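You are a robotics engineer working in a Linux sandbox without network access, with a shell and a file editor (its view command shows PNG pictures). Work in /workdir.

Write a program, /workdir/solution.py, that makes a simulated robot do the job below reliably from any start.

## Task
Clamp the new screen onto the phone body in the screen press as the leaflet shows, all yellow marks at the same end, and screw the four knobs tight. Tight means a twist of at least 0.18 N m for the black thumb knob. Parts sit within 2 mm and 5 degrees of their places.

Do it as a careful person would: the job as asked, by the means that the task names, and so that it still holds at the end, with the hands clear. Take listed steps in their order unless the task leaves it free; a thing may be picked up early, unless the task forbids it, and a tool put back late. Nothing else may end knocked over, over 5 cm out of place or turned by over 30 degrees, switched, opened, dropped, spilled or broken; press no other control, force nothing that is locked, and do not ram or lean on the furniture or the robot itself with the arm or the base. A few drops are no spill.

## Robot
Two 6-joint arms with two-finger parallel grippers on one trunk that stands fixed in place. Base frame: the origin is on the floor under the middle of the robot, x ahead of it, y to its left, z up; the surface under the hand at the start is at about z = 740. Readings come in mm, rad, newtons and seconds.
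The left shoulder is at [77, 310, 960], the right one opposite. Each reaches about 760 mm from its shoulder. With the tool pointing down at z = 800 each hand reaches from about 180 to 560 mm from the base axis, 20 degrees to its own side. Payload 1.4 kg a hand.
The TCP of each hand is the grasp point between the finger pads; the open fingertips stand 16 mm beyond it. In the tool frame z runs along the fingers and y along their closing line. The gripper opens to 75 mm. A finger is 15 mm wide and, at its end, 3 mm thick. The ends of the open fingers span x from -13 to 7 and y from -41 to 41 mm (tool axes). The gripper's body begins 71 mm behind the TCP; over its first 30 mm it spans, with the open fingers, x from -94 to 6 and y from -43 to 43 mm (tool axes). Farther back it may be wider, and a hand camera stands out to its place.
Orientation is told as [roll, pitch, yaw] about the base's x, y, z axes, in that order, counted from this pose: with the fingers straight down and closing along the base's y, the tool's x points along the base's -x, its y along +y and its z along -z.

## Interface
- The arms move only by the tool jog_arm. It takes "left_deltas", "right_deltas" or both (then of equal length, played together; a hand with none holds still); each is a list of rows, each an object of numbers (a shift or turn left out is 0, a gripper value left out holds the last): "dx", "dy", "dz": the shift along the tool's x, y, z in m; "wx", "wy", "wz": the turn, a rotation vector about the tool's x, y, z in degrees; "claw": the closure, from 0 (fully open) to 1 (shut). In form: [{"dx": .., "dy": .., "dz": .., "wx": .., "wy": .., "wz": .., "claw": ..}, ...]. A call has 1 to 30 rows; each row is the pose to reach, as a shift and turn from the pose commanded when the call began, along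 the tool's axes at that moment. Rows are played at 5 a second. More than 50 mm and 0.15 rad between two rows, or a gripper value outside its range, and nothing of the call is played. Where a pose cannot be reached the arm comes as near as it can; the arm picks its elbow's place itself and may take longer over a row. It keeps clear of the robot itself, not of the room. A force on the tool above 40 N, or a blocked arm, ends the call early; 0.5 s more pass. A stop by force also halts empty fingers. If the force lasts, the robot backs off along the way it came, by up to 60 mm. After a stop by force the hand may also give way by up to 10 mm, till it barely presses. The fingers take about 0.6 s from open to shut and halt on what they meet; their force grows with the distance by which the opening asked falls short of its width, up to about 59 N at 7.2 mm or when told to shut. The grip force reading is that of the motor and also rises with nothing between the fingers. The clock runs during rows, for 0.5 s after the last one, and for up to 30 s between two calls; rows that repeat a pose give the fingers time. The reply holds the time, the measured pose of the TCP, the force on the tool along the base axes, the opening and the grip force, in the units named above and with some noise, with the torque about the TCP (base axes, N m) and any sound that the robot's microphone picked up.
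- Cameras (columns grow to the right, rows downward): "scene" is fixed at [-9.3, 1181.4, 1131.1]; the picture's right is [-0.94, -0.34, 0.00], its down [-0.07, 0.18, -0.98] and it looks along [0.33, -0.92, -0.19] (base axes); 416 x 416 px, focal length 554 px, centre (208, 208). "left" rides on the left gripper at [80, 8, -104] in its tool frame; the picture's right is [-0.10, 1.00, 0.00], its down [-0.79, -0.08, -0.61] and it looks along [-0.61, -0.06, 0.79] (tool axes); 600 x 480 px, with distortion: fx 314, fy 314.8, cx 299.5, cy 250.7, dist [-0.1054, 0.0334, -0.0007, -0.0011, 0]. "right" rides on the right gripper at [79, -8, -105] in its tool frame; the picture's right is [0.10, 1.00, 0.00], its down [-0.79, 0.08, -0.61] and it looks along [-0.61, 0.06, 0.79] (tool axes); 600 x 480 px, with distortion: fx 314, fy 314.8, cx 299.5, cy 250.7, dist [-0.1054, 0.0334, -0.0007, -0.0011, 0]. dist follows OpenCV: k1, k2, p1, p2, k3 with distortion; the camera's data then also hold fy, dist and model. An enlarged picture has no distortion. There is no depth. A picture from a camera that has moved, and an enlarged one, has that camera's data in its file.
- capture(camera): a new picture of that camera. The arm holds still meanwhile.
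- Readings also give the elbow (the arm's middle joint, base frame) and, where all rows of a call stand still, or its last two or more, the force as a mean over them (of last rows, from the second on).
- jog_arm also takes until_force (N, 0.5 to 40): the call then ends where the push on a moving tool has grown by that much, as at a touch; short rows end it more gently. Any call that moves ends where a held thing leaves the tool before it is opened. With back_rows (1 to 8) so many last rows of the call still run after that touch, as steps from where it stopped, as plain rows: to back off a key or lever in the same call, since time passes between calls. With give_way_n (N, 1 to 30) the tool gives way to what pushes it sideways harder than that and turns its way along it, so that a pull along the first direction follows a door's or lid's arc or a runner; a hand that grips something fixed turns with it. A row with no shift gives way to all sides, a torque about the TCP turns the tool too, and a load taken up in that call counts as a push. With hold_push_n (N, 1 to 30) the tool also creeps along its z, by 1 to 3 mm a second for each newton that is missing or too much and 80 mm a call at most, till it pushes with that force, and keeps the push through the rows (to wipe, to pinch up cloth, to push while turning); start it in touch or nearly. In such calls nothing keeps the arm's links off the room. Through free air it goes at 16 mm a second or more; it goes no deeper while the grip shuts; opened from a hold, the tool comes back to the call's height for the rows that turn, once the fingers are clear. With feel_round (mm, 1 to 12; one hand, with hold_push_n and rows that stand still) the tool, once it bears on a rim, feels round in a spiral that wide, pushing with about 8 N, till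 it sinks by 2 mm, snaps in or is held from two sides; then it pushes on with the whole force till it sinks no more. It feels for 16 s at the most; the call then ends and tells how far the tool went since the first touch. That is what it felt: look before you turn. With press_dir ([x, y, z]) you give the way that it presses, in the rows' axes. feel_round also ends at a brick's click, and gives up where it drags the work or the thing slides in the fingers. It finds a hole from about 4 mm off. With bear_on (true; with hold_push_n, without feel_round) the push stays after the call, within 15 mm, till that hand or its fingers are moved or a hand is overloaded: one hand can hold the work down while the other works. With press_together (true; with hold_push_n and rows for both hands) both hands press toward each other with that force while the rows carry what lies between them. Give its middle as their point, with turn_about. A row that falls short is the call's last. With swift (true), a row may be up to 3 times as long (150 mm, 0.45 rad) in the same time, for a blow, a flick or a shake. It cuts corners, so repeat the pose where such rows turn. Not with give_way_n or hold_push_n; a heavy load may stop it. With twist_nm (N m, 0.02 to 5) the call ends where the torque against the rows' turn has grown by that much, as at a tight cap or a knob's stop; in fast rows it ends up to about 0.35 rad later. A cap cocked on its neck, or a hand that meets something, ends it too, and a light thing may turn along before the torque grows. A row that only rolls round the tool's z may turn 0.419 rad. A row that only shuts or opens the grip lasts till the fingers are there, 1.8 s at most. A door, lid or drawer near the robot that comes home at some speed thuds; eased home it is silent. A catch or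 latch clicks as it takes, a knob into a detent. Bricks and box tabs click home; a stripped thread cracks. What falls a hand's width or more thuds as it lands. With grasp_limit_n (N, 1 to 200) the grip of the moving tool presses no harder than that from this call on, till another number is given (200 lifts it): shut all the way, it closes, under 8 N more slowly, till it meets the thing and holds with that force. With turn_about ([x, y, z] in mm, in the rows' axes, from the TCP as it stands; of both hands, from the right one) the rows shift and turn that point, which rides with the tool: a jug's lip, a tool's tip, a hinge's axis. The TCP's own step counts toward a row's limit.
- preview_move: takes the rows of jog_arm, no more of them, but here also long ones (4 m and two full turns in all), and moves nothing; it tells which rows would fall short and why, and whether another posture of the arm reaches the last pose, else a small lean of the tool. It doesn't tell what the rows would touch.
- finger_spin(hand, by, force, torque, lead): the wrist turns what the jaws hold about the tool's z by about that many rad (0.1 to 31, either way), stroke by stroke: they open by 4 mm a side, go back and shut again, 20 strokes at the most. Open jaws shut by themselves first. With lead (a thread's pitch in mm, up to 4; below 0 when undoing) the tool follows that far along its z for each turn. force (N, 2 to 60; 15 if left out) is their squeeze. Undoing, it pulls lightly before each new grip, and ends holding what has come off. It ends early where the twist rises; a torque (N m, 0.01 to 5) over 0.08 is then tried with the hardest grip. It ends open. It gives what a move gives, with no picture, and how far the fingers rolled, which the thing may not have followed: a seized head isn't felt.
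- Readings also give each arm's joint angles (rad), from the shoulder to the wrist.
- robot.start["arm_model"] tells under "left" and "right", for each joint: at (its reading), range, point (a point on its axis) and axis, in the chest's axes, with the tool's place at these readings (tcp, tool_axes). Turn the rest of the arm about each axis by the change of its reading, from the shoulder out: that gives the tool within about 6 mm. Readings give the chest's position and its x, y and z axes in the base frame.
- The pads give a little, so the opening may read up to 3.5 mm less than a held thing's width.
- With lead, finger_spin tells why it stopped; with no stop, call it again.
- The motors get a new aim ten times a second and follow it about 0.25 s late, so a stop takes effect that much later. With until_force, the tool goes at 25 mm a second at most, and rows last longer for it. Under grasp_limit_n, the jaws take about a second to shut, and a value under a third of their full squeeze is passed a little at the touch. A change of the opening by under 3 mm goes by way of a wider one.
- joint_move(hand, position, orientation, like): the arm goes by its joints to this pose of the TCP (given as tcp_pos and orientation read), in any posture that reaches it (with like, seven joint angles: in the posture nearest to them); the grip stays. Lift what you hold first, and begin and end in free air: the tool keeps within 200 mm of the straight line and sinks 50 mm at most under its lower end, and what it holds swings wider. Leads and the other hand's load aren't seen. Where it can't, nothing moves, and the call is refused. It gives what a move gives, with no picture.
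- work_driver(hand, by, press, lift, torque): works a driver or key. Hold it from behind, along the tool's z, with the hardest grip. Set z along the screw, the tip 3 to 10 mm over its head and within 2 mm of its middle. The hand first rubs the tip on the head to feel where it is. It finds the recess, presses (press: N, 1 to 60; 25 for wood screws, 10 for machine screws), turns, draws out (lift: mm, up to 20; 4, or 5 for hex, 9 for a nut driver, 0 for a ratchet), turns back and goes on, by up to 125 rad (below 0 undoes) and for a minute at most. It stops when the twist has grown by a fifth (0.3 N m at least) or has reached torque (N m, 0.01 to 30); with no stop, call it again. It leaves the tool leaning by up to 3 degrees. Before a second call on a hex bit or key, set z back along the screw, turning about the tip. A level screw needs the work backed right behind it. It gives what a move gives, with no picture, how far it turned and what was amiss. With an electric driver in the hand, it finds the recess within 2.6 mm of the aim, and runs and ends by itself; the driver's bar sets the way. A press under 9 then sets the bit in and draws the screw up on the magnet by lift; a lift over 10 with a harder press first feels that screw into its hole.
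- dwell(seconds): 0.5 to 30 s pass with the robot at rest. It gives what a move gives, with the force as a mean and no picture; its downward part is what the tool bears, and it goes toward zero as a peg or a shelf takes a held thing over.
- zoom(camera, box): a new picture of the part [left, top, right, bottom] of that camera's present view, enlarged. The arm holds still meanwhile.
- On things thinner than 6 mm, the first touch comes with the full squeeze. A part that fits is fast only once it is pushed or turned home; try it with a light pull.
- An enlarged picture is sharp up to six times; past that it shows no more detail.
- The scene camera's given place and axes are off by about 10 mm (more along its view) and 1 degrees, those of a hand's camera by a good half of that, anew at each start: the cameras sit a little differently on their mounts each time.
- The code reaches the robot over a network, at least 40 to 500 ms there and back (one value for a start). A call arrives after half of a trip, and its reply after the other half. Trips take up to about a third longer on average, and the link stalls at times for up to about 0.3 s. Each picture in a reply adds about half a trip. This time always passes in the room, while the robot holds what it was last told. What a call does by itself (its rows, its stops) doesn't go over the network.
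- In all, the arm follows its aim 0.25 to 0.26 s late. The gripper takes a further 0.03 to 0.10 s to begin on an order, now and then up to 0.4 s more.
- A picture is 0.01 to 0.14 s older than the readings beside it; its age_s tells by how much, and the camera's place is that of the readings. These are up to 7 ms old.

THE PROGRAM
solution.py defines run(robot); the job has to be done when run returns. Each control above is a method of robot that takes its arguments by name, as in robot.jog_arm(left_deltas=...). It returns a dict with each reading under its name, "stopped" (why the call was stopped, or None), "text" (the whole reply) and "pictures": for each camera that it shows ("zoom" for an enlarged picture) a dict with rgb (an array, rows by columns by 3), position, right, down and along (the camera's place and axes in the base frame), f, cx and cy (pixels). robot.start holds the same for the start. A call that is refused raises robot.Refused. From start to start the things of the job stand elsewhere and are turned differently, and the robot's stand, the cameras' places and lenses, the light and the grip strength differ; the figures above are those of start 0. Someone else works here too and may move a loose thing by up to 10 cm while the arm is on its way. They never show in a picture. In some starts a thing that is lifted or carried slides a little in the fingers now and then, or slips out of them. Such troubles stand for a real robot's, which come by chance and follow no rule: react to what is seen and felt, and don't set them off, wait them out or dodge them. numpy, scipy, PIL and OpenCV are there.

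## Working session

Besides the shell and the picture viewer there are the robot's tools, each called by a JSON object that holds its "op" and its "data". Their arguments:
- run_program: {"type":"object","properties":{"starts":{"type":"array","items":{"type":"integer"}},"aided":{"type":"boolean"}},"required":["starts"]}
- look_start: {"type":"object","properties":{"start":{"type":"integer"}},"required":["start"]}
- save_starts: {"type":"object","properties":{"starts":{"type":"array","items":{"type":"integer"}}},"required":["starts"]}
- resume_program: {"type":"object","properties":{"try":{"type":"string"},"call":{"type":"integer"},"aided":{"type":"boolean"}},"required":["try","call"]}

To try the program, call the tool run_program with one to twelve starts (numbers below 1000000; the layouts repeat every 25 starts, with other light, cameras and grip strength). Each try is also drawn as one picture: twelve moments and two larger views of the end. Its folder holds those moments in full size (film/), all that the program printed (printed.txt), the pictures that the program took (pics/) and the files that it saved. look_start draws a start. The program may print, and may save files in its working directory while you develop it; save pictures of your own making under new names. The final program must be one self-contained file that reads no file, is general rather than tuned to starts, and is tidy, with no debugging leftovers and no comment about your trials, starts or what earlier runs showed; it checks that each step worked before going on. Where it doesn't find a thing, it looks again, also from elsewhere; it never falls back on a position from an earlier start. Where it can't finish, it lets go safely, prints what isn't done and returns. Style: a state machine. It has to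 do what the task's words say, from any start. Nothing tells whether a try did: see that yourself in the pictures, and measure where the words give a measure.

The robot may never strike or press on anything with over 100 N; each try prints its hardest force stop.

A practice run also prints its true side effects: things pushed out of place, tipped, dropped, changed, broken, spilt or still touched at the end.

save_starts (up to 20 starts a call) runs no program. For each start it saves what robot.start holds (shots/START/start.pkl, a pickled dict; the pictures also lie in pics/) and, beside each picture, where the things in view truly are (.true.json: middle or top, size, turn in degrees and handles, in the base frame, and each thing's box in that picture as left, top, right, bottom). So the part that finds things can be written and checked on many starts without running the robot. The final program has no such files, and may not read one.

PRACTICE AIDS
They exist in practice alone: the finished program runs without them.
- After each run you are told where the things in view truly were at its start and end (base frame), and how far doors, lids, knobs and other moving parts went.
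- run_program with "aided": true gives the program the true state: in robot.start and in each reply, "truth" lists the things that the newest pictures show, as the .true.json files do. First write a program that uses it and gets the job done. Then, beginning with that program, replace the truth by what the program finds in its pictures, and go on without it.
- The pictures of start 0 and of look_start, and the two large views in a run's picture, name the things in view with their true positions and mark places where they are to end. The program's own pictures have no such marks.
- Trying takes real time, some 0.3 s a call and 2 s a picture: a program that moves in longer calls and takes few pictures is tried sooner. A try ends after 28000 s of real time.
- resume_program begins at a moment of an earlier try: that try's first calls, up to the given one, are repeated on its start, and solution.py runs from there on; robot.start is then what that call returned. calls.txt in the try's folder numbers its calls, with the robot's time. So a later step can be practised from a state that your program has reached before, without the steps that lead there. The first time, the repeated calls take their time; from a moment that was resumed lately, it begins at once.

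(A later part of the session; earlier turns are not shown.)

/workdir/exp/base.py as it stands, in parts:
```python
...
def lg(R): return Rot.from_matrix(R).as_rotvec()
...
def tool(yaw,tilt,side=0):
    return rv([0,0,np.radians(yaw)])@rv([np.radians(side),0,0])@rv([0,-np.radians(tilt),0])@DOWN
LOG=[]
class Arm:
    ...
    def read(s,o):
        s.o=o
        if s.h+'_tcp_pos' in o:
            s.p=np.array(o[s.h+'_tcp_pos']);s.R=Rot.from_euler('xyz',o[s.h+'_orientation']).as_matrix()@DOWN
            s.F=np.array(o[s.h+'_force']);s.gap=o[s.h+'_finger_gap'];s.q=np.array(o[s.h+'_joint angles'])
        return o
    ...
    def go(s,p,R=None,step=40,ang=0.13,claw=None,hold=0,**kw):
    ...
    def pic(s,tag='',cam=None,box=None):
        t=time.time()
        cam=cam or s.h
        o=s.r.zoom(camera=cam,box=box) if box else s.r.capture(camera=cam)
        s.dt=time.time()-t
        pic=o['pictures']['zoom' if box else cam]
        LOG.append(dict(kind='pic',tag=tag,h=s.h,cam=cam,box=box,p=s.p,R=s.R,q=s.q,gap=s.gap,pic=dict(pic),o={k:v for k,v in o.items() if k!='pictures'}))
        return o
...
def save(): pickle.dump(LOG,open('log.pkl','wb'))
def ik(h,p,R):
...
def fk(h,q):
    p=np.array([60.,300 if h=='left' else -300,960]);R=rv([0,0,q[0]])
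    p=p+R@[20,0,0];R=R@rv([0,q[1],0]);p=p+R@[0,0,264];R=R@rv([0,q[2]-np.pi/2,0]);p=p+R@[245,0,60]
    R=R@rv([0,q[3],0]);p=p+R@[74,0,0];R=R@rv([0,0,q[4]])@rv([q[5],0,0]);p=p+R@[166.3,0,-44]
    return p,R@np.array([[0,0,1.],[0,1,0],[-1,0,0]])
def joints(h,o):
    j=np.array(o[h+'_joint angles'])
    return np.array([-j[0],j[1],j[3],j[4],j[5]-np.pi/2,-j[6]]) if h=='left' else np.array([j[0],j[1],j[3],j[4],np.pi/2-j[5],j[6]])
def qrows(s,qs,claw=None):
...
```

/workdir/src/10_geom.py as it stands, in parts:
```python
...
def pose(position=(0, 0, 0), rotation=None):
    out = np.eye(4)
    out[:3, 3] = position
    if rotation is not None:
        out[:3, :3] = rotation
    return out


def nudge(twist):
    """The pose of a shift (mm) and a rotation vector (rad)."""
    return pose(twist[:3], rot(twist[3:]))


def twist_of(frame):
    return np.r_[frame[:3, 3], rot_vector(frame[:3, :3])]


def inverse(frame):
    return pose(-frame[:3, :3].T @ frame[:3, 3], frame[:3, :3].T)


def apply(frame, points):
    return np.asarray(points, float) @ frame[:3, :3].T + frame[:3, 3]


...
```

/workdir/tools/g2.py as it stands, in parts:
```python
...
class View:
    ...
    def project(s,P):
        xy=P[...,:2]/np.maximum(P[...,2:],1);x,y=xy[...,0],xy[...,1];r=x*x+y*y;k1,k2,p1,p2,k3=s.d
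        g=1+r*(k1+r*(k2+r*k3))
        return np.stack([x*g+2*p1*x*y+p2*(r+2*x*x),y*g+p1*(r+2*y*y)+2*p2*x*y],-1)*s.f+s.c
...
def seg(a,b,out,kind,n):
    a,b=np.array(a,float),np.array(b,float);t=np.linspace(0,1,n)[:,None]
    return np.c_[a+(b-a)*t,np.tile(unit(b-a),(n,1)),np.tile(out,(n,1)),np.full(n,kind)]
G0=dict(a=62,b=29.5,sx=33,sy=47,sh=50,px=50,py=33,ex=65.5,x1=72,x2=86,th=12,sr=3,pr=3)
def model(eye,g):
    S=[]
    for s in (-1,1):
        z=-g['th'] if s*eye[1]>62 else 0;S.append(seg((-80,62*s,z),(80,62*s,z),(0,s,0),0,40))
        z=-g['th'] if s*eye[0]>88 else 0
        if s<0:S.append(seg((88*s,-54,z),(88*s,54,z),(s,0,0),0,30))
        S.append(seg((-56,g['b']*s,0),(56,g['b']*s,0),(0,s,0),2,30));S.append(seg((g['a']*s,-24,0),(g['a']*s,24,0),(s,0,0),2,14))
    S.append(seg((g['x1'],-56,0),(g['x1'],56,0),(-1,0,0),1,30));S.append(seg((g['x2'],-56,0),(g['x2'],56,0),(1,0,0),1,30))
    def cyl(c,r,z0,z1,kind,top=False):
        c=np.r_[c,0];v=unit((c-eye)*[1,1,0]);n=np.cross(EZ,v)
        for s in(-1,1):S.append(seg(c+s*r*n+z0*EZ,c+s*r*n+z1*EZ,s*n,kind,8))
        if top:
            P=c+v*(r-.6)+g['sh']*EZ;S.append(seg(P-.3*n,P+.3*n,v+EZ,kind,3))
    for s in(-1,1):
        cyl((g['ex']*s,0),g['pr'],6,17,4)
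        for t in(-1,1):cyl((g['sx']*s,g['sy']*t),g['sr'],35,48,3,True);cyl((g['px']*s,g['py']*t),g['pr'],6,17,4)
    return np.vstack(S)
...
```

View /tmp/m1.png

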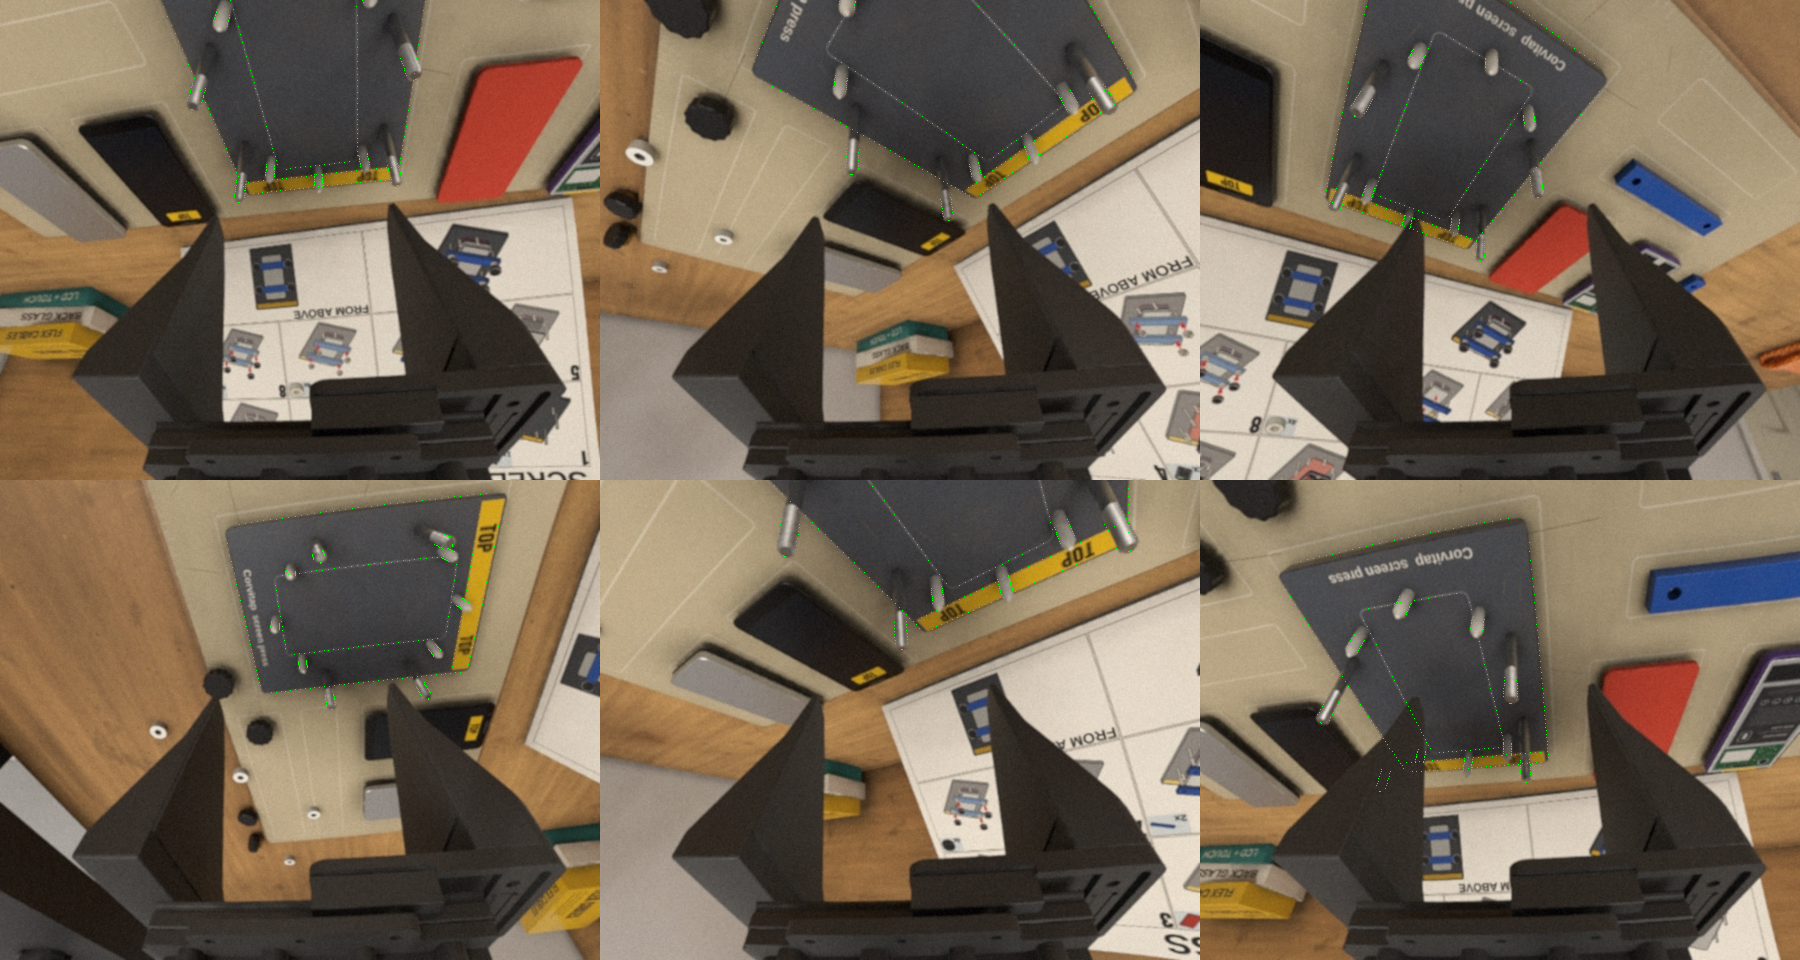

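```bash
cd /workdir && cat > tools/g3.py <<'E'
import sys;sys.path.insert(0,'tools')
from g2 import *
F=pickle.load(open('/tmp/fits.pkl','rb'))
K=list(G0)
def reduced(items,mode):
    H=0;b=0
    for f,e,T,(eye,q,n,ok) in items:
        def r(x):
            v=View(e['pic']);g=dict(G0)
            if mode=='geo': g={k:G0[k]+x[6+i] for i,k in enumerate(K)}
            else: v.f=v.f*(1+x[6]/100);v.f[1]*=1+x[7]/100;v.c=v.c+x[8:10];v.d=v.d+[x[10]/100,0,0,0,0]
            return ((v.project(apply(T@nudge(x[:6]*[1,1,1,.01,.01,.01]),model(eye,g)[ok,:3]))-q[ok])*n[ok]).sum(1)
        N=6+(len(K) if mode=='geo' else 5);r0=r(np.zeros(N));J=np.array([(r(np.eye(N)[i]*1e-3)-r0)/1e-3 for i in range(N)]).T
        w=1/(1+(r0/.6)**2);A=J.T@(J*w[:,None]);c=J.T@(w*r0);S=np.linalg.solve(A[:6,:6],A[:6,6:])
        H=H+A[6:,6:]-A[6:,:6]@S;b=b+c[6:]-S.T@c[:6]
    return -np.linalg.solve(H,b),.3*np.sqrt(np.diag(np.linalg.inv(H)))
for f in sorted({x[0] for x in F}):
    d,s=reduced([x for x in F if x[0]==f and x[1]['box']],'geo');print(f,' '.join(f'{k} {G0[k]+d[i]:.2f}' for i,k in enumerate(K)))
    for h,z in (('left',0),('left',1),('right',0)):
        print('  ',h,z,*reduced([x for x in F if x[0]==f and bool(x[1]['box'])==z and x[1]['h']==h],'int'))
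    D=[twist_of(inverse(pose((0,0,130)))@a[2]@inverse(b[2])@pose((0,0,130)))*[1,1,1,57.3,57.3,57.3] for a,b in zip(F,F[1:]) if b[0]==f and b[1]['box']]
    print('  full-zoom',np.mean(D,0),np.std(D,0))
exec(open('exp/base.py').read())
for f in sorted({x[0] for x in F}):
    I=[x for x in F if x[0]==f and not x[1]['box'] and x[1]['h']=='left']
    def r(x):
        o=[]
        for _,e,T,m in I:
            Tt=pose(e['p'],e['R']);M=inverse(Tt)@View(e['pic']).pose
            q=ik('left',e['p'],e['R']);Tm=pose(*fk('left',q+np.radians(x[:6])))@M@nudge(x[6:12]*[1,1,1,.01745,.01745,.01745])
            Bs=pose((538+x[12],100+x[13],760+x[14]))
            o.append(twist_of(M@inverse(Tm)@Bs@inverse(T)@inverse(M))*[1,1,1,57.3*3,57.3*3,57.3*3])
        return np.r_[np.concatenate(o),.3*x/[2,2,2,2,2,2,4,4,6,.6,.6,.6,.5,.5,.5]]
    s=least_squares(r,np.zeros(15));print(f,'dq',s.x[:6],'mount',s.x[6:12],s.x[12:]);print(s.fun[:-15].reshape(-1,6)/[1,1,1,3,3,3])
E
time python3 tools/g3.py
```

```text
runs/007_start1/log.pkl a 62.01 b 29.51 sx 33.05 sy 47.09 sh 50.28 px 50.10 py 32.98 ex 65.53 x1 72.21 x2 86.34 th 10.53 sr 2.99 pr 3.00
   left 0 [-0.62 -0.07 -0.28 -3.02 -0.07] [0.07 0.04 0.15 0.39 0.05]
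   left 1 [-0.61  0.12 -0.02 -3.85  0.01] [0.05 0.04 0.12 0.38 0.06]
   right 0 [-0.19 -0.29 -4.06  1.05 -0.96] [0.27 0.1  0.72 1.09 0.2 ]
  full-zoom [ 0.03  0.12  0.23  0.16 -0.02  0.  ] [0.15 0.12 0.17 0.08 0.06 0.05]
runs/007_start13/log.pkl a 62.02 b 29.51 sx 33.03 sy 47.08 sh 50.29 px 50.11 py 32.99 ex 65.54 x1 72.20 x2 86.38 th 10.37 sr 2.98 pr 3.03
   left 0 [-0.59 -0.03 -0.22 -3.81  0.06] [0.08 0.04 0.16 0.41 0.06]
   left 1 [-0.59  0.05  0.1  -3.83  0.16] [0.06 0.03 0.12 0.37 0.05]
   right 0 [-0.64 -0.05  0.02 -2.38 -0.51] [0.22 0.1  0.58 1.29 0.2 ]
  full-zoom [-0.09  0.09  0.34  0.17  0.05  0.01] [0.36 0.26 0.4  0.15 0.14 0.06]
runs/007_start24/log.pkl a 62.04 b 29.53 sx 33.07 sy 47.12 sh 50.22 px 50.13 py 33.01 ex 65.58 x1 72.16 x2 86.38 th 10.67 sr 3.01 pr 3.08
   left 0 [-0.73 -0.01 -0.3  -4.5  -0.04] [0.08 0.04 0.17 0.45 0.06]
   left 1 [-0.63  0.15 -0.02 -5.4   0.18] [0.07 0.04 0.14 0.46 0.07]
   right 0 [-1.42 -0.38  0.53 -4.49 -0.38] [0.23 0.1  0.64 1.26 0.2 ]
  full-zoom [-0.05  0.08  0.26  0.15  0.02 -0.  ] [0.38 0.23 0.48 0.17 0.14 0.09]
runs/007_start1/log.pkl dq [ 0.3   0.61 -0.38  0.45  0.06 -0.19] mount [ 1.9  -1.52  3.37 -0.1  -0.14 -0.25] [-1.33 -0.37 -0.18]
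[[-0.77  0.53 -0.72 -0.15 -0.29 -0.15]
 [-0.47  0.5   0.67 -0.18  0.04 -0.06]
 [-0.22  1.11  0.22  0.05  0.07 -0.08]
 [-0.71  0.7  -0.75 -0.04 -0.07 -0.06]
 [ 0.66  0.91  0.59 -0.13  0.13 -0.2 ]
 [ 0.84 -0.21 -1.04 -0.1  -0.16  0.24]
 [ 0.56 -0.03  0.17 -0.23 -0.22 -0.29]
 [-0.25 -2.32  0.17  0.44  0.51  0.39]
 [ 0.35 -1.18  0.71  0.35 -0.    0.2 ]]
runs/007_start13/log.pkl dq [-0.67  2.08 -2.59  2.    2.37  2.08] mount [ 2.05 -2.69 -3.03  0.42 -0.33 -0.05] [-2.55  0.96 -0.94]
[[-0.53 -0.96 -0.31 -0.08 -0.29 -0.09]
 [-0.25 -0.33  0.5  -0.15  0.05 -0.  ]
 [-0.05 -0.37  0.33 -0.04  0.12  0.07]
 [-0.62 -0.39 -1.28 -0.04 -0.02  0.1 ]
 [ 1.04  1.63  0.61 -0.13  0.13 -0.29]
 [-0.11  1.5  -0.61 -0.18 -0.17  0.13]
 [ 0.88  0.74  0.18  0.04 -0.29 -0.2 ]
 [-1.03 -1.54 -0.25  0.3   0.52  0.26]
 [ 0.69 -0.26  0.83  0.28 -0.04  0.04]]
runs/007_start24/log.pkl dq [ 0.13 -0.31  0.82 -1.16 -1.2   2.61] mount [ 0.1  -1.05  0.57 -0.84 -0.73 -0.21] [-0.22 -0.29 -0.23]
[[ 0.14 -1.02  0.15 -0.15 -0.11 -0.03]
 [ 0.44 -0.66  0.83 -0.2  -0.02  0.02]
 [-0.46  0.05  0.01 -0.14  0.14 -0.01]
 [-0.51 -0.72 -0.85 -0.19 -0.06  0.11]
 [ 0.52  1.95 -0.01 -0.12  0.1  -0.25]
 [-0.15  1.05 -0.44 -0.11 -0.03  0.12]
 [ 0.32  0.02  0.16 -0.04 -0.1  -0.34]
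 [-0.15 -1.1  -0.93  0.5   0.2   0.35]
 [-0.15  0.41  1.08  0.47 -0.15  0.04]]
real	0m8.357s
user	0m7.187s
sys	0m0.152s
```

```bash
cd /workdir && python3 - <<'E'
s=open('tools/g2.py').read()
s=s.replace("x1=72,x2=86,th=12,sr=3,pr=3)","x1=72.2,x2=86.35,th=10.5,sr=3,pr=3,W=62,ze=0,thy=11)")
s=s.replace("z=-g['th'] if s*eye[1]>62 else 0;S.append(seg((-80,62*s,z),(80,62*s,z),(0,s,0),0,40))","z=-g['thy'] if s*eye[1]>62 else g['ze'];S.append(seg((-80,g['W']*s,z),(80,g['W']*s,z),(0,s,0),0,40))")
open('tools/g2.py','w').write(s)
s=open('tools/g3.py').read()
s=s.replace("K=list(G0)","K=[k for k in G0 if k not in ('a','th','thy')]")
s=s.replace("        def r(x):\n            v=View","        ok=ok&(model(eye,G0)[:,2]>-5)\n        if mode!='geo': ok=ok&(model(eye,G0)[:,9]>0)\n        def r(x):\n            v=View")
s=s[:s.index("exec(open('exp/base.py')")]
open('tools/g4.py','w').write(s)
E
python3 tools/g4.py; python3 - <<'E'
import pickle,cv2,numpy as np
ims=[]
for s in (13,24,1):
    L=pickle.load(open(f'/workdir/runs/007_start{s}/log.pkl','rb'))
    E=[e for e in L if e['kind']=='pic' and e['tag']=='claw']
    print([e['gap'] for e in E])
    ims.append(np.hstack([(255*(E[i]['pic']['rgb']/255)**.6).astype('uint8') for i in (0,1,5)]))
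cv2.imwrite('/tmp/m1.png',np.vstack(ims[:2])[...,::-1])
E
```

```text
[37.9, 0.0, 75.0, 37.9, 0.0, 75.0]
[38.0, 0.0, 74.8, 38.0, 0.0, 75.0]
[38.0, 0.0, 75.1, 38.0, 0.0, 75.1]Traceback (most recent call last):
  File "/workdir/tools/g4.py", line 20, in <module>
    d,s=reduced([x for x in F if x[0]==f and x[1]['box']],'geo');print(f,' '.join(f'{k} {G0[k]+d[i]:.2f}' for i,k in enumerate(K)))
        ~~~~~~~^^^^^^^^^^^^^^^^^^^^^^^^^^^^^^^^^^^^^^^^^^^^^^^^^
  File "/workdir/tools/g4.py", line 15, in reduced
    N=6+(len(K) if mode=='geo' else 5);r0=r(np.zeros(N));J=np.array([(r(np.eye(N)[i]*1e-3)-r0)/1e-3 for i in range(N)]).T
                                          ~^^^^^^^^^^^^^
  File "/workdir/tools/g4.py", line 14, in r
    return ((v.project(apply(T@nudge(x[:6]*[1,1,1,.01,.01,.01]),model(eye,g)[ok,:3]))-q[ok])*n[ok]).sum(1)
                                                                ~~~~~^^^^^^^
  File "/workdir/tools/g2.py", line 28, in model
    z=-g['th'] if s*eye[0]>88 else 0
       ~^^^^^^
KeyError: 'th'
```

View /tmp/m1.png

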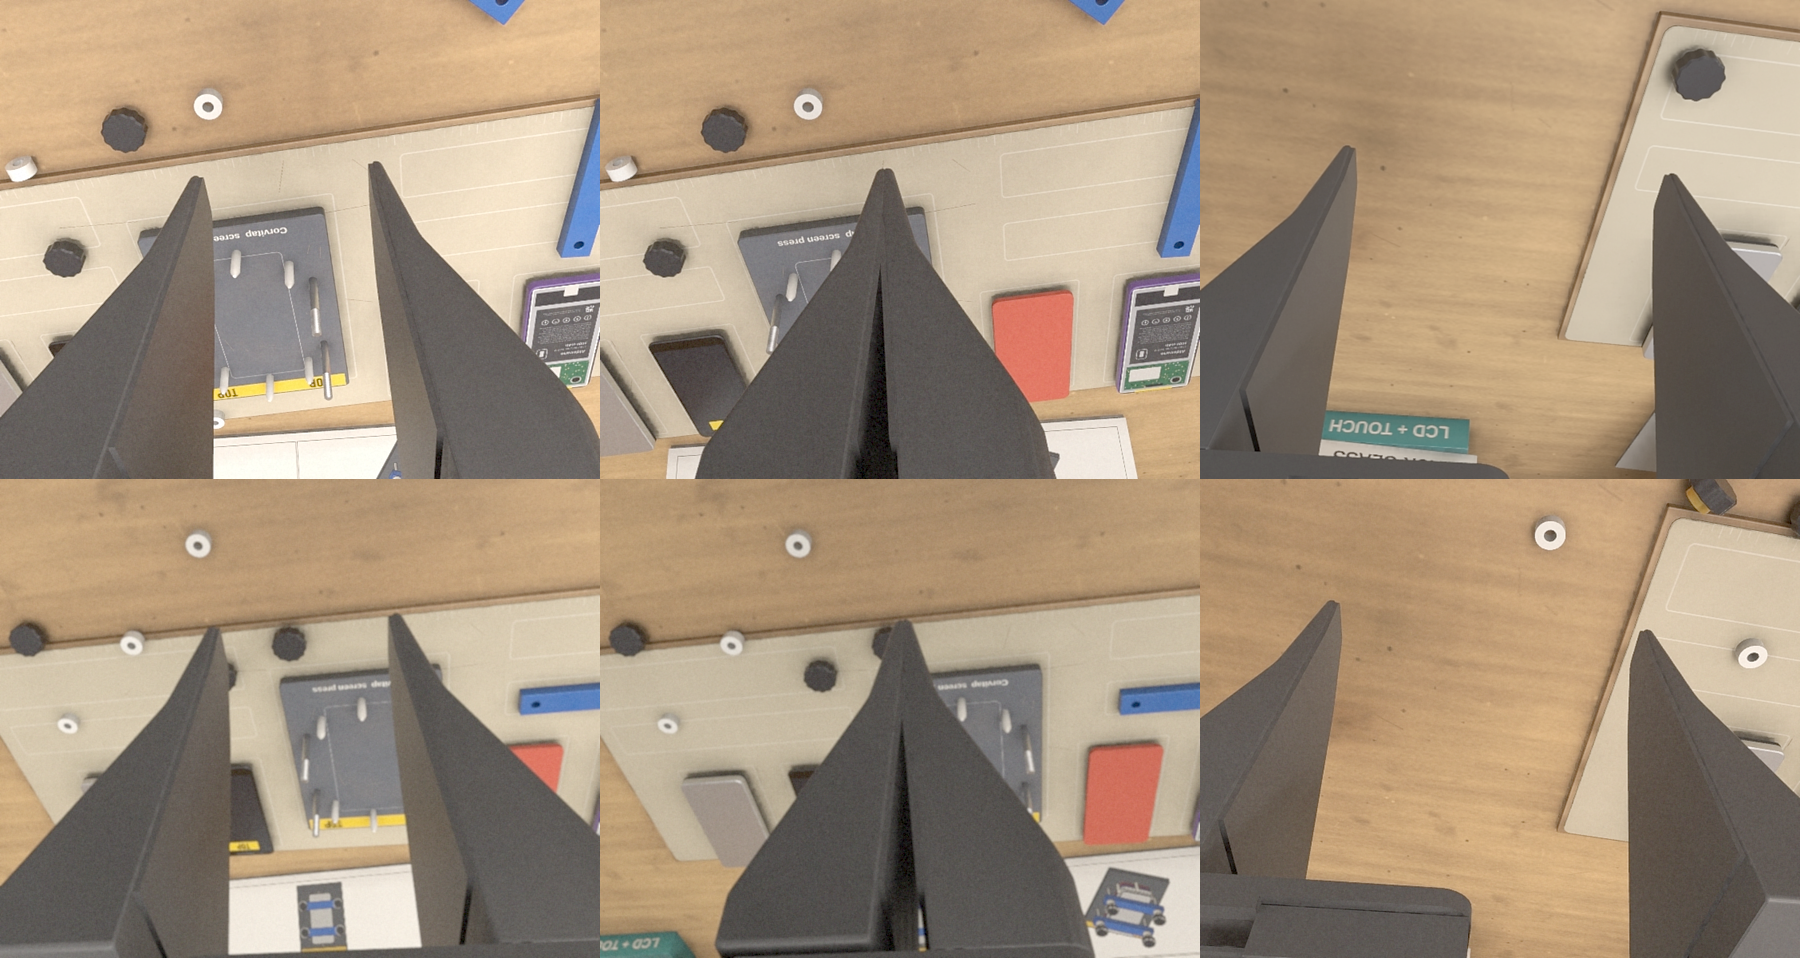

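```bash
cd /workdir && sed -i 's/if mode==.geo.: g={k:G0\[k\]+x\[6+i\] for i,k in enumerate(K)}/if mode=="geo": g.update({k:G0[k]+x[6+i] for i,k in enumerate(K)})/' tools/g4.py && python3 tools/g4.py
cat > tools/g5.py <<'E'
import sys;sys.path.insert(0,'tools')
from g2 import *
for s in (12,13,24,1):
    L=pickle.load(open(f'/workdir/runs/007_start{s}/log.pkl','rb')) if s!=12 else []
    for e in [e for e in L if e['kind']=='pic' and e['tag']=='claw' and e['gap']>10]:
        v=View(e['pic']);im=cv2.GaussianBlur(v.rgb,(0,0),.8)[...,0]
        m=(im<(np.median(im[:100])+np.percentile(im,15))/2).astype('uint8')
        M=inverse(pose(e['p'],e['R']))@v.pose
        tips=[]
        for sg in(-1,1):
            u=v.project(apply(inverse(M),[7,sg*(e['gap']/2+1.5),16]));x0=int(u[0]-28);w=m[int(u[1]-70):int(u[1]+40),x0:x0+56]
            n,lab=cv2.connectedComponents(w);w=np.isin(lab,[k for k in set(lab[-1]) if k]);ys,xs=np.nonzero(w);y=ys.min()
            tips.append((x0+xs[ys<y+3].mean(),y-.5+int(u[1]-70)))
        r=np.c_[(np.array(tips)-v.c)/v.f,[1,1]]@M[:3,:3].T
        d=np.linalg.lstsq(np.c_[-r[0],r[1]],[0,e['gap']+3,0],rcond=None)[0]
        print(s,e['h'],e['gap'],np.array(tips).ravel(),M[:3,3],M[:3,3]+(r[0]*d[0]+r[1]*d[1])/2)
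E
python3 tools/g5.py
```

```text
runs/007_start1/log.pkl b 29.47 sx 33.04 sy 47.05 sh 50.15 px 50.07 py 32.95 ex 65.50 x1 72.16 x2 86.33 sr 2.99 pr 3.00 W 62.13 ze -0.72
   left 0 [-0.38  0.17  0.2  -3.2  -0.04] [0.1  0.05 0.23 0.51 0.09]
   left 1 [-0.61  0.3  -0.07 -4.   -0.02] [0.07 0.04 0.18 0.46 0.08]
   right 0 [-0.33 -0.1  -6.51  6.36 -1.71] [0.43 0.11 1.69 1.42 0.48]
  full-zoom [ 0.03  0.12  0.23  0.16 -0.02  0.  ] [0.15 0.12 0.17 0.08 0.06 0.05]
runs/007_start13/log.pkl b 29.47 sx 33.02 sy 47.02 sh 50.15 px 50.07 py 32.95 ex 65.51 x1 72.12 x2 86.34 sr 2.98 pr 3.03 W 62.13 ze -0.76
   left 0 [-0.28  0.2  -0.11 -3.73  0.13] [0.11 0.05 0.26 0.53 0.1 ]
   left 1 [-0.41  0.26  0.25 -3.55  0.12] [0.08 0.04 0.19 0.46 0.09]
   right 0 [-0.45 -0.32 -2.34  5.15 -0.9 ] [0.39 0.12 1.24 1.81 0.4 ]
  full-zoom [-0.09  0.09  0.34  0.17  0.05  0.01] [0.36 0.26 0.4  0.15 0.14 0.06]
runs/007_start24/log.pkl b 29.49 sx 33.04 sy 47.07 sh 50.09 px 50.09 py 32.98 ex 65.52 x1 72.08 x2 86.34 sr 3.01 pr 3.08 W 62.16 ze -0.80
   left 0 [-0.38  0.22 -0.27 -4.92  0.16] [0.12 0.06 0.27 0.62 0.1 ]
   left 1 [-0.37  0.32  0.1  -4.49  0.24] [0.09 0.05 0.22 0.57 0.1 ]
   right 0 [-0.81 -0.42 -0.87  3.05 -0.58] [0.38 0.11 1.17 1.69 0.38]
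  full-zoom [-0.05  0.08  0.26  0.15  0.02 -0.  ] [0.38 0.23 0.48 0.17 0.14 0.09]
13 left 37.9 [196.04 175.5  375.9  160.5 ] [  79.11    7.24 -104.94] [ 5.41 -2.76  9.91]
13 left 75.0 [117.9  181.5  457.78 154.5 ] [  79.11    7.24 -104.94] [ 4.65 -2.86 11.  ]
13 right 37.9 [225.59 151.5  413.   148.5 ] [  78.61   -7.66 -104.05] [11.46  4.01  8.34]
13 right 75.0 [146.74 144.5  470.34 173.5 ] [  78.73   -7.7  -103.89] [ 2.39  3.28 19.08]
24 left 38.0 [230.76 140.5  395.31 133.5 ] [  78.15    7.24 -105.06] [ 2.48  3.61 26.1 ]
24 left 74.8 [142.14 148.5  479.1  127.5 ] [  78.14    7.3  -105.06] [ 7.97  2.75 16.24]
24 right 38.0 [207.06 127.5  373.48 143.5 ] [  78.51   -6.75 -103.69] [ 4.54 -1.16 25.82]
24 right 75.0 [130.83 120.5  445.65 150.5 ] [  78.72   -7.38 -103.16] [ 4.21 -1.64 27.04]
1 left 38.0 [221.97 148.5  382.04 149.5 ] [  79.04    6.88 -105.42] [-0.67  0.11 27.03]
1 left 75.1 [147.51 154.5  467.3  143.5 ] [  79.04    6.88 -105.42] [ 2.72  1.31 21.21]
1 right 38.0 [202.88 166.5  414.89  96.5 ] [  78.6    -7.84 -103.51] [ 28.37  -1.1  -13.87]
1 right 75.1 [125.57 160.5  446.76 187.5 ] [  78.41   -7.63 -103.5 ] [-2.14 -2.08 18.74]
```

```bash
cd /workdir && cat > tools/a3.py <<'E'
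import sys,glob;sys.path.insert(0,'tools')
from plot import *
exec(open('exp/base.py').read())
def jac(h,q):
    p,R=fk(h,q);J=[]
    for i in range(6):
        p1,R1=fk(h,q+np.eye(6)[i]*1e-5);J.append(np.r_[(p1-p)/1000,lg(R1@R.T)]/1e-5)
    return np.array(J).T
for f in sorted(glob.glob('runs/006_*/log.pkl'))[:2]:
  L=pickle.load(open(f,'rb'))
  for h in('left','right'):
    E=[e for e in L if e['kind']=='step' and e['h']==h]
    X=np.array([np.r_[e['qc']-e['q'],1] for e in E]);Y=np.array([-jac(h,e['q']).T@np.r_[e['F'],e['T']] for e in E])
    A=np.linalg.lstsq(X,Y,rcond=None)[0];print(f,h);print(A.T);print('res',(Y-X@A).std(0))
    print('fk res',np.std([fk(h,e['q'])[0]-e['p'] for e in E],0),np.mean([fk(h,e['q'])[0]-e['p'] for e in E],0))
L=pickle.load(open('runs/005_start0/log.pkl','rb'))
for e in [e for e in L if e['kind']=='move'][5:26]:
    print(e['cp'],(ik('left',e['cp'],e['cR'])*1e3)[1:4].round(),joints('left',e['o'])[1:4]*1e3,e['o']['left_tcp_pos'],e['o']['left_force'],e['o']['left_torque'])
E
python3 tools/a3.py
```

```text
runs/006_start0/log.pkl left
[[ 32.84  -2.67   2.87   3.46   3.58  -5.84   0.02]
 [ -3.     2.13  41.84   7.64  10.53  -5.37  -0.07]
 [ -4.34 -25.79  54.88  16.04  15.22 -11.69  -0.1 ]
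 [ -2.68 -30.02  38.07  15.13  10.7   -9.91  -0.07]
 [ 10.51  -1.03   0.56   1.17   4.51  -0.68   0.01]
 [  2.33  -2.37   2.6    1.6    1.07   3.16  -0.  ]]
res [0.27 0.54 0.81 0.61 0.08 0.05]
fk res [0.25 0.33 0.33] [ 0.01 -0.03  0.06]
runs/006_start0/log.pkl right
[[ 23.8   -2.35   0.62  -0.26   2.54  -1.52   0.  ]
 [  5.75   4.15  33.02   0.57   2.56  -2.11  -0.01]
 [ 13.35 -24.86  60.65   8.49   4.72  -0.63  -0.06]
 [  8.41 -26.98  32.88  10.86   2.55   0.9   -0.04]
 [ 12.55  -1.49   0.23   0.09   5.44   1.01   0.  ]
 [  2.87  -0.55   0.32   0.25   0.51   4.11  -0.  ]]
res [0.18 0.21 0.4  0.26 0.09 0.03]
fk res [0.26 0.25 0.26] [-0.    0.    0.01]
runs/006_start1/log.pkl left
[[ 25.9   -1.87  -0.18  -2.38   0.37  -3.84   0.03]
 [  3.7    9.08  42.47  10.86  -7.2   -3.76   0.11]
 [  5.88 -17.96  58.44  21.21  -8.25  -2.62   0.13]
 [  4.01 -25.21  40.81  18.96  -5.21  -0.54   0.08]
 [  8.14  -1.26  -0.6   -0.68   3.52  -0.06   0.01]
 [  1.19  -2.2    2.34   1.82  -0.43   4.01   0.01]]
res [0.27 0.52 0.78 0.58 0.09 0.05]
fk res [0.27 0.32 0.36] [-0.02  0.03  0.02]
runs/006_start1/log.pkl right
[[ 27.84   0.74  -0.66  -1.09   0.1   -1.85   0.02]
 [  4.93   5.74  33.75   2.06  -3.68   3.04  -0.05]
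 [ 20.31 -25.55  60.91   4.79  -5.74   6.53  -0.08]
 [ 15.08 -28.84  32.58   6.03  -2.75   3.32  -0.03]
 [ 13.62   0.42  -0.21  -0.9    4.1    0.54   0.01]
 [  4.05   0.21  -0.18   0.09   0.13   3.73   0.01]]
res [0.17 0.2  0.36 0.22 0.09 0.04]
fk res [0.23 0.22 0.23] [ 0.02 -0.06  0.03]
[538. 100. 840.] [ 926. 1033.  860.] [ 899. 1066.  836.] [534.9, 94.4, 844.2] [-7.4, 2.6, -1.5] [-0.07, -0.08, 0.04]
[539. 100. 840.] [ 930. 1025.  864.] [ 901. 1049.  845.] [538.3, 94.2, 848.1] [-8.5, 3.6, -0.3] [-0.08, -0.02, 0.03]
[540. 100. 840.] [ 935. 1016.  868.] [ 906. 1044.  846.] [538.7, 94.4, 846.8] [-8.9, 2.9, 0.6] [-0.03, -0.06, 0.0]
[541. 100. 840.] [ 940. 1007.  872.] [ 911. 1035.  850.] [540.0, 94.2, 847.6] [-7.7, 2.4, -1.4] [-0.04, -0.06, 0.01]
[542. 100. 840.] [945. 997. 876.] [ 915. 1025.  855.] [541.3, 94.9, 848.6] [-8.4, 2.7, -0.5] [-0.03, -0.04, 0.04]
[543. 100. 840.] [950. 988. 880.] [ 923. 1012.  860.] [542.4, 94.7, 847.2] [-7.0, 2.2, 0.3] [-0.09, 0.0, 0.04]
[544. 100. 840.] [955. 979. 885.] [ 927. 1002.  866.] [543.5, 94.5, 848.1] [-7.8, 2.5, -0.8] [-0.04, -0.02, 0.04]
[543. 100. 840.] [950. 988. 880.] [ 929. 1000.  867.] [543.8, 94.9, 848.2] [-4.8, 1.0, -0.3] [-0.04, -0.04, 0.03]
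[542. 100. 840.] [945. 997. 876.] [929. 998. 869.] [544.0, 95.0, 848.3] [0.3, -0.8, 1.1] [-0.02, -0.02, 0.02]
[541. 100. 840.] [ 940. 1007.  872.] [ 930. 1004.  869.] [542.6, 95.8, 846.1] [2.0, -1.0, 0.7] [-0.04, 0.02, 0.03]
[540. 100. 840.] [ 935. 1016.  868.] [ 930. 1004.  869.] [542.3, 96.0, 845.7] [2.8, -1.2, 1.4] [-0.03, 0.02, 0.01]
[539. 100. 840.] [ 930. 1025.  864.] [ 930. 1021.  871.] [537.2, 97.9, 840.4] [4.7, -1.7, 0.5] [0.03, 0.04, 0.05]
[538. 100. 840.] [ 926. 1033.  860.] [ 930. 1023.  871.] [537.2, 97.9, 840.3] [3.9, -2.5, 1.6] [0.02, 0.03, 0.04]
[537. 100. 840.] [ 921. 1042.  856.] [ 932. 1025.  871.] [536.5, 97.9, 839.4] [4.1, -2.2, 0.8] [0.02, 0.08, 0.0]
[536. 100. 840.] [ 916. 1051.  852.] [ 932. 1049.  860.] [532.3, 99.9, 832.2] [6.0, -1.9, -0.6] [-0.01, 0.07, 0.02]
[535. 100. 840.] [ 911. 1060.  848.] [ 932. 1051.  857.] [532.7, 99.5, 832.1] [6.2, -3.5, 0.4] [-0.05, 0.08, 0.02]
[534. 100. 840.] [ 907. 1068.  845.] [ 932. 1063.  853.] [530.2, 100.5, 828.6] [6.5, -3.2, -0.3] [0.03, 0.09, 0.04]
[535. 100. 840.] [ 911. 1060.  848.] [ 932. 1065.  852.] [530.2, 100.7, 828.6] [3.3, -2.2, -1.3] [0.0, 0.08, 0.01]
[536. 100. 840.] [ 916. 1051.  852.] [ 930. 1066.  852.] [530.2, 101.0, 828.5] [-1.2, 0.7, -0.3] [-0.01, 0.02, 0.03]
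[537. 100. 840.] [ 921. 1042.  856.] [ 930. 1059.  850.] [532.0, 100.0, 830.4] [-2.8, 2.3, -1.4] [-0.04, -0.02, 0.02]
[538. 100. 840.] [ 926. 1033.  860.] [ 930. 1058.  850.] [532.6, 99.9, 831.3] [-2.3, 1.4, -1.3] [-0.01, 0.0, 0.05]
```

```bash
cd /workdir
cat > exp/e4.py <<'E'
def run(robot):
    L=Arm(robot,'left');R=Arm(robot,'right')
    L.go([540,80,860],tool(-20,22),hold=2)
    d=np.array([5,28,20,16,10,10])*1e-3
    inc=np.array([2,3,4,4,5,8])*1e-3
    def mv(qc,n=2,**kw):
        o=robot.jog_arm(left_deltas=qrows(L,[qc]*n),**kw);L.read(o);return o
    for j in range(6):
        qc=joints('left',L.o);mv(qc)
        last=0
        for s in [1]*4+[-1]*6+[1]*4:
            if s!=last: qc[j]=joints('left',L.o)[j]+s*d[j]*.8
            else: qc[j]+=s*inc[j]
            last=s
            mv(qc);L.pic('base');LOG[-1].update(j=j,qc=qc.copy(),qm=joints('left',L.o))
    L.go([538,100,800],tool(0,22),hold=2,claw=1)
    qc=joints('left',L.o);mv(qc);qc[1]+=0.03
    for k in range(22):
        qc[1]+=0.008 if k<14 else -0.016
        mv(qc,3);print(((qc-joints('left',L.o))*1e3).round(),L.p,L.F,L.o['left_torque'])
    L.go([538,100,830],tool(0,22),hold=2,claw=1)
    save()
E
cat exp/base.py exp/e4.py > solution.py
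```

```text
(no output)
```

{"op": "run_program", "data": {"starts": [12,13]}}

```text
start 12: the program ran to its end; ended at 186 s after 200 calls; force stops 0; side effects: none; picture: runs/008_start12/film.png
truly, at the start (base frame, mm): red silicone pad middle [600.0, 230.0, 757.0], turned -90.0 degrees; purple phone body middle [600.0, 328.0, 758.0], turned -90.0 degrees; new black screen middle [600.0, -30.0, 756.0], turned -90.0 degrees; padded press plate middle [600.0, -128.0, 760.0], turned -90.0 degrees; blue clamp bar middle [495.0, 339.0, 753.0], turned -95.0 degrees; blue clamp bar middle [410.0, 288.0, 753.0], turned 117.0 degrees; white nylon collar middle [429.0, -34.0, 752.0], turned 131.0 degrees; white nylon collar middle [412.0, 47.0, 752.0], turned 0.0 degrees; white nylon collar middle [549.0, -213.0, 752.0], turned -5.0 degrees; white nylon collar middle [337.0, -202.0, 744.0], turned -85.0 degrees; black thumb knob middle [356.0, -7.0, 747.0], turned -65.0 degrees; black thumb knob middle [304.0, -14.0, 747.0], turned -87.0 degrees; black thumb knob middle [326.0, -87.0, 747.0], turned -174.0 degrees; black thumb knob middle [385.0, -137.0, 752.0], turned -113.0 degrees; screen press base middle [538.0, 100.0, 779.0], turned -90.0 degrees; beige work board middle [538.0, 100.0, 747.0], turned -90.0 degrees
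truly, at the end (base frame, mm): red silicone pad middle [600.0, 230.0, 757.0], turned -90.0 degrees; purple phone body middle [600.0, 328.0, 758.0], turned -90.0 degrees; new black screen middle [600.0, -30.0, 756.0], turned -90.0 degrees; padded press plate middle [600.0, -128.0, 760.0], turned -90.0 degrees; blue clamp bar middle [495.0, 339.0, 753.0], turned -95.0 degrees; blue clamp bar middle [410.0, 288.0, 753.0], turned 117.0 degrees; white nylon collar middle [429.0, -34.0, 752.0], turned 131.0 degrees; white nylon collar middle [412.0, 47.0, 752.0], turned 0.0 degrees; white nylon collar middle [549.0, -213.0, 752.0], turned -5.0 degrees; white nylon collar middle [337.0, -202.0, 744.0], turned -85.0 degrees; black thumb knob middle [356.0, -7.0, 747.0], turned -65.0 degrees; black thumb knob middle [304.0, -14.0, 747.0], turned -87.0 degrees; black thumb knob middle [326.0, -87.0, 747.0], turned -174.0 degrees; black thumb knob middle [385.0, -137.0, 752.0], turned -113.0 degrees; screen press base middle [538.0, 100.0, 779.0], turned -90.0 degrees; beige work board middle [538.0, 100.0, 747.0], turned -90.0 degrees
[ 2. 19. -2.  2.  0.  5.] [535.9  94.8 802.4] [-2.7  1.2  0.6] [-0.02, -0.01, 0.05]
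[ 2. 27. -2.  2.  0.  5.] [535.8  94.5 802.1] [ 1.4 -1.2  1.7] [0.01, 0.03, 0.04]
[ 2. 28. -2.  2.  0.  5.] [534.9  95.  798.9] [-0.1 -0.3  0.8] [-0.01, 0.03, -0.01]
[ 2. 24. -2.  2.  0.  5.] [532.7  95.7 792.6] [-1.7  0.2  1.3] [0.0, 0.04, 0.01]
[ 2. 22. -4.  2.  0.  5.] [531.3  96.5 787.5] [-1.7  0.5 -0.1] [0.02, 0.03, 0.0]
[ 2. 23. -4.  2.  0.  5.] [529.7  97.1 783.2] [-3.7  2.   1.7] [-0.02, -0.02, -0.01]
[ 2. 20. -4.  2.  0.  5.] [528.4  97.7 778.6] [-3.9  2.2  1.9] [-0.02, -0.02, 0.0]
[ 2. 28. -4.  2.  0.  5.] [528.3  97.8 778.4] [-5.2  2.7  3.7] [0.02, -0.04, 0.02]
[ 2. 36. -4.  2.  0.  5.] [528.4  97.7 778.2] [-1.2  0.6  5.4] [-0.01, 0.07, -0.01]
[ 2. 42. -4.  2.  0.  5.] [528.2  97.8 777.8] [-6.6  2.9  4.8] [-0.06, 0.0, -0.02]
[ 2. 47.  5. -5.  0.  5.] [528.3  98.2 777.6] [-8.   3.1  6.6] [-0.02, 0.01, 0.0]
[ 2. 53.  5. -5.  0.  5.] [528.3  97.9 777.4] [-2.3  1.   8. ] [0.01, 0.09, 0.04]
[  2.  58.  14. -12.   0.   5.] [528.1  97.7 777.1] [-6.1  2.5  8.2] [-0.06, 0.01, 0.05]
[  2.  64.  14. -12.   0.   5.] [528.2  97.8 777. ] [-1.6 -0.5 10.3] [0.03, 0.1, 0.02]
[  2.  50.  14. -14.   0.   5.] [528.2  97.7 777.4] [-4.8  2.1  8.2] [0.01, 0.01, 0.0]
[  2.  34.  14. -14.   0.   5.] [528.5  97.9 778.1] [-1.4 -0.4  6.1] [0.0, 0.01, 0.03]
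[  2.  19.  15. -14.   0.   5.] [528.7  97.6 778.6] [ 1.8 -0.8  5. ] [0.0, 0.08, 0.01]
[  2.   5.  15. -14.   0.   5.] [528.7  97.6 779.3] [ 2.9 -1.2  3.8] [-0.02, 0.1, 0.01]
[  2. -11.  15. -14.   0.   5.] [528.9  97.6 779.8] [ 4.7 -3.4  1.8] [0.03, 0.07, 0.01]
[  2. -25.  14. -14.   0.   5.] [529.   97.7 780.2] [ 5.4 -3.1 -0.1] [0.05, 0.04, -0.02]
[  2. -39.  14. -14.   0.   5.] [529.   97.5 780.7] [ 4.1 -2.2 -1.9] [-0.03, 0.03, 0.0]
[  2. -34.  10. -12.   0.   5.] [531.7  96.3 790.4] [ 4.7 -2.4 -1.5] [0.02, 0.03, 0.03]

start 13: the program ran to its end; ended at 196 s after 200 calls; force stops 0; side effects: none; picture: runs/008_start13/film.png
truly, at the start (base frame, mm): red silicone pad middle [600.0, 230.0, 757.0], turned -90.0 degrees; purple phone body middle [600.0, 328.0, 758.0], turned -90.0 degrees; new black screen middle [600.0, -30.0, 756.0], turned -90.0 degrees; padded press plate middle [600.0, -128.0, 760.0], turned -90.0 degrees; blue clamp bar middle [460.0, 334.0, 753.0], turned -5.0 degrees; blue clamp bar middle [303.0, 234.0, 745.0], turned 50.0 degrees; white nylon collar middle [371.0, 104.0, 744.0], turned -165.0 degrees; white nylon collar middle [661.0, 42.0, 752.0], turned -83.0 degrees; white nylon collar middle [320.0, -201.0, 744.0], turned 75.0 degrees; white nylon collar middle [394.0, -19.0, 747.0], turned -87.0 degrees; black thumb knob middle [377.0, 53.0, 747.0], turned 92.0 degrees; black thumb knob middle [460.0, -14.0, 755.0], turned 86.0 degrees; black thumb knob middle [337.0, -135.0, 747.0], turned 53.0 degrees; black thumb knob middle [427.0, -195.0, 755.0], turned 56.0 degrees; screen press base middle [538.0, 100.0, 779.0], turned -90.0 degrees; beige work board middle [538.0, 100.0, 747.0], turned -90.0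 degrees
truly, at the end (base frame, mm): red silicone pad middle [600.0, 230.0, 757.0], turned -90.0 degrees; purple phone body middle [600.0, 328.0, 758.0], turned -90.0 degrees; new black screen middle [600.0, -30.0, 756.0], turned -90.0 degrees; padded press plate middle [600.0, -128.0, 760.0], turned -90.0 degrees; blue clamp bar middle [460.0, 334.0, 753.0], turned -5.0 degrees; blue clamp bar middle [303.0, 234.0, 745.0], turned 50.0 degrees; white nylon collar middle [371.0, 104.0, 744.0], turned -165.0 degrees; white nylon collar middle [661.0, 42.0, 752.0], turned -83.0 degrees; white nylon collar middle [320.0, -201.0, 744.0], turned 75.0 degrees; white nylon collar middle [394.0, -19.0, 747.0], turned -87.0 degrees; black thumb knob middle [377.0, 53.0, 747.0], turned 92.0 degrees; black thumb knob middle [460.0, -14.0, 755.0], turned 86.0 degrees; black thumb knob middle [337.0, -135.0, 747.0], turned 53.0 degrees; black thumb knob middle [427.0, -195.0, 755.0], turned 56.0 degrees; screen press base middle [538.0, 100.0, 779.0], turned -90.0 degrees; beige work board middle [538.0, 100.0, 747.0], turned -90.0 degrees
[ 2. 21. -2.  2.  1.  2.] [537.   96.9 803.8] [-3.3  1.9  0.2] [0.02, 0.02, 0.02]
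[ 2. 25. -2.  2.  0.  2.] [536.5  96.9 802.2] [-3.2  0.8  1.1] [-0.02, 0.03, 0.01]
[ 0. 25. -2.  2.  1.  2.] [535.2  97.7 798.4] [-3.   0.1  0.4] [0.02, 0.01, 0.03]
[ 2. 31. -2.  2.  0.  2.] [535.2  97.8 797.4] [-0.7 -0.3  2.6] [0.02, 0.01, 0.02]
[ 0. 23. -2.  2.  1.  2.] [532.5  99.1 789.1] [-3.2  1.2  1.1] [0.0, -0.02, 0.02]
[ 2. 26. -2.  2.  0.  2.] [531.6  98.8 787. ] [-1.8  1.4  1.1] [-0.01, 0.06, 0.02]
[ 0. 27. -2.  2.  1.  2.] [530.6  99.8 783.3] [-2.5  1.   1.1] [0.01, -0.02, 0.03]
[ 0. 26. -4.  2.  1.  2.] [529.  100.4 778.7] [-1.9  1.5  0.6] [0.01, 0.02, -0.03]
[ 2. 33. -2.  2.  0.  2.] [528.8 100.2 778. ] [-1.5 -0.1  3.1] [0.0, 0.05, -0.02]
[ 2. 41. -4.  2.  0.  2.] [528.8 100.4 777.7] [-3.6  1.9  4.6] [0.02, -0.01, -0.01]
[ 2. 47. -2.  2.  0.  2.] [528.5 100.  777.2] [-5.3  2.6  5. ] [-0.05, -0.02, 0.01]
[ 2. 55. -2.  2.  1.  2.] [528.7 100.4 776.9] [-5.1  1.7  5.9] [-0.01, -0.03, 0.01]
[ 2. 61. -2.  2.  0.  2.] [528.6 100.3 776.8] [-6.6  1.5  7.7] [0.0, -0.04, 0.03]
[ 2. 69. -2.  2.  0.  2.] [528.4 100.  776.6] [-6.3  3.1  8.9] [-0.02, -0.01, -0.05]
[ 0. 50.  9. -9.  1.  2.] [528.8 100.3 777.1] [-4.3  2.2  7.4] [-0.01, 0.03, 0.01]
[ 2. 34.  9. -9.  0.  2.] [528.9 100.4 777.5] [-5.1  2.9  4.7] [0.01, -0.04, 0.0]
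[ 2. 19. 10. -9.  0.  2.] [529.1 100.1 778.4] [ 0.  -0.6  3.9] [0.04, 0.06, 0.03]
[ 2.  3. 10. -9.  0.  2.] [529.4 100.2 778.9] [ 4.  -1.8  3.2] [0.01, 0.08, 0.02]
[  2. -11.  10. -11.   0.   2.] [529.5 100.3 779.4] [ 5.9 -2.3  1.4] [-0.03, 0.06, 0.01]
[  0. -23.   3.  -4.   1.   2.] [529.5 100.4 779.9] [ 5.  -2.2 -1. ] [0.01, 0.04, 0.03]
[  0. -32.   3.  -5.   1.   2.] [530.4  99.6 783. ] [ 4.7 -2.6 -2.6] [0.03, 0.0, 0.03]
[  2. -31.   3.  -5.   1.   2.] [533.1  98.5 791.2] [ 4.9 -2.9 -1.4] [0.01, 0.05, -0.01]
```

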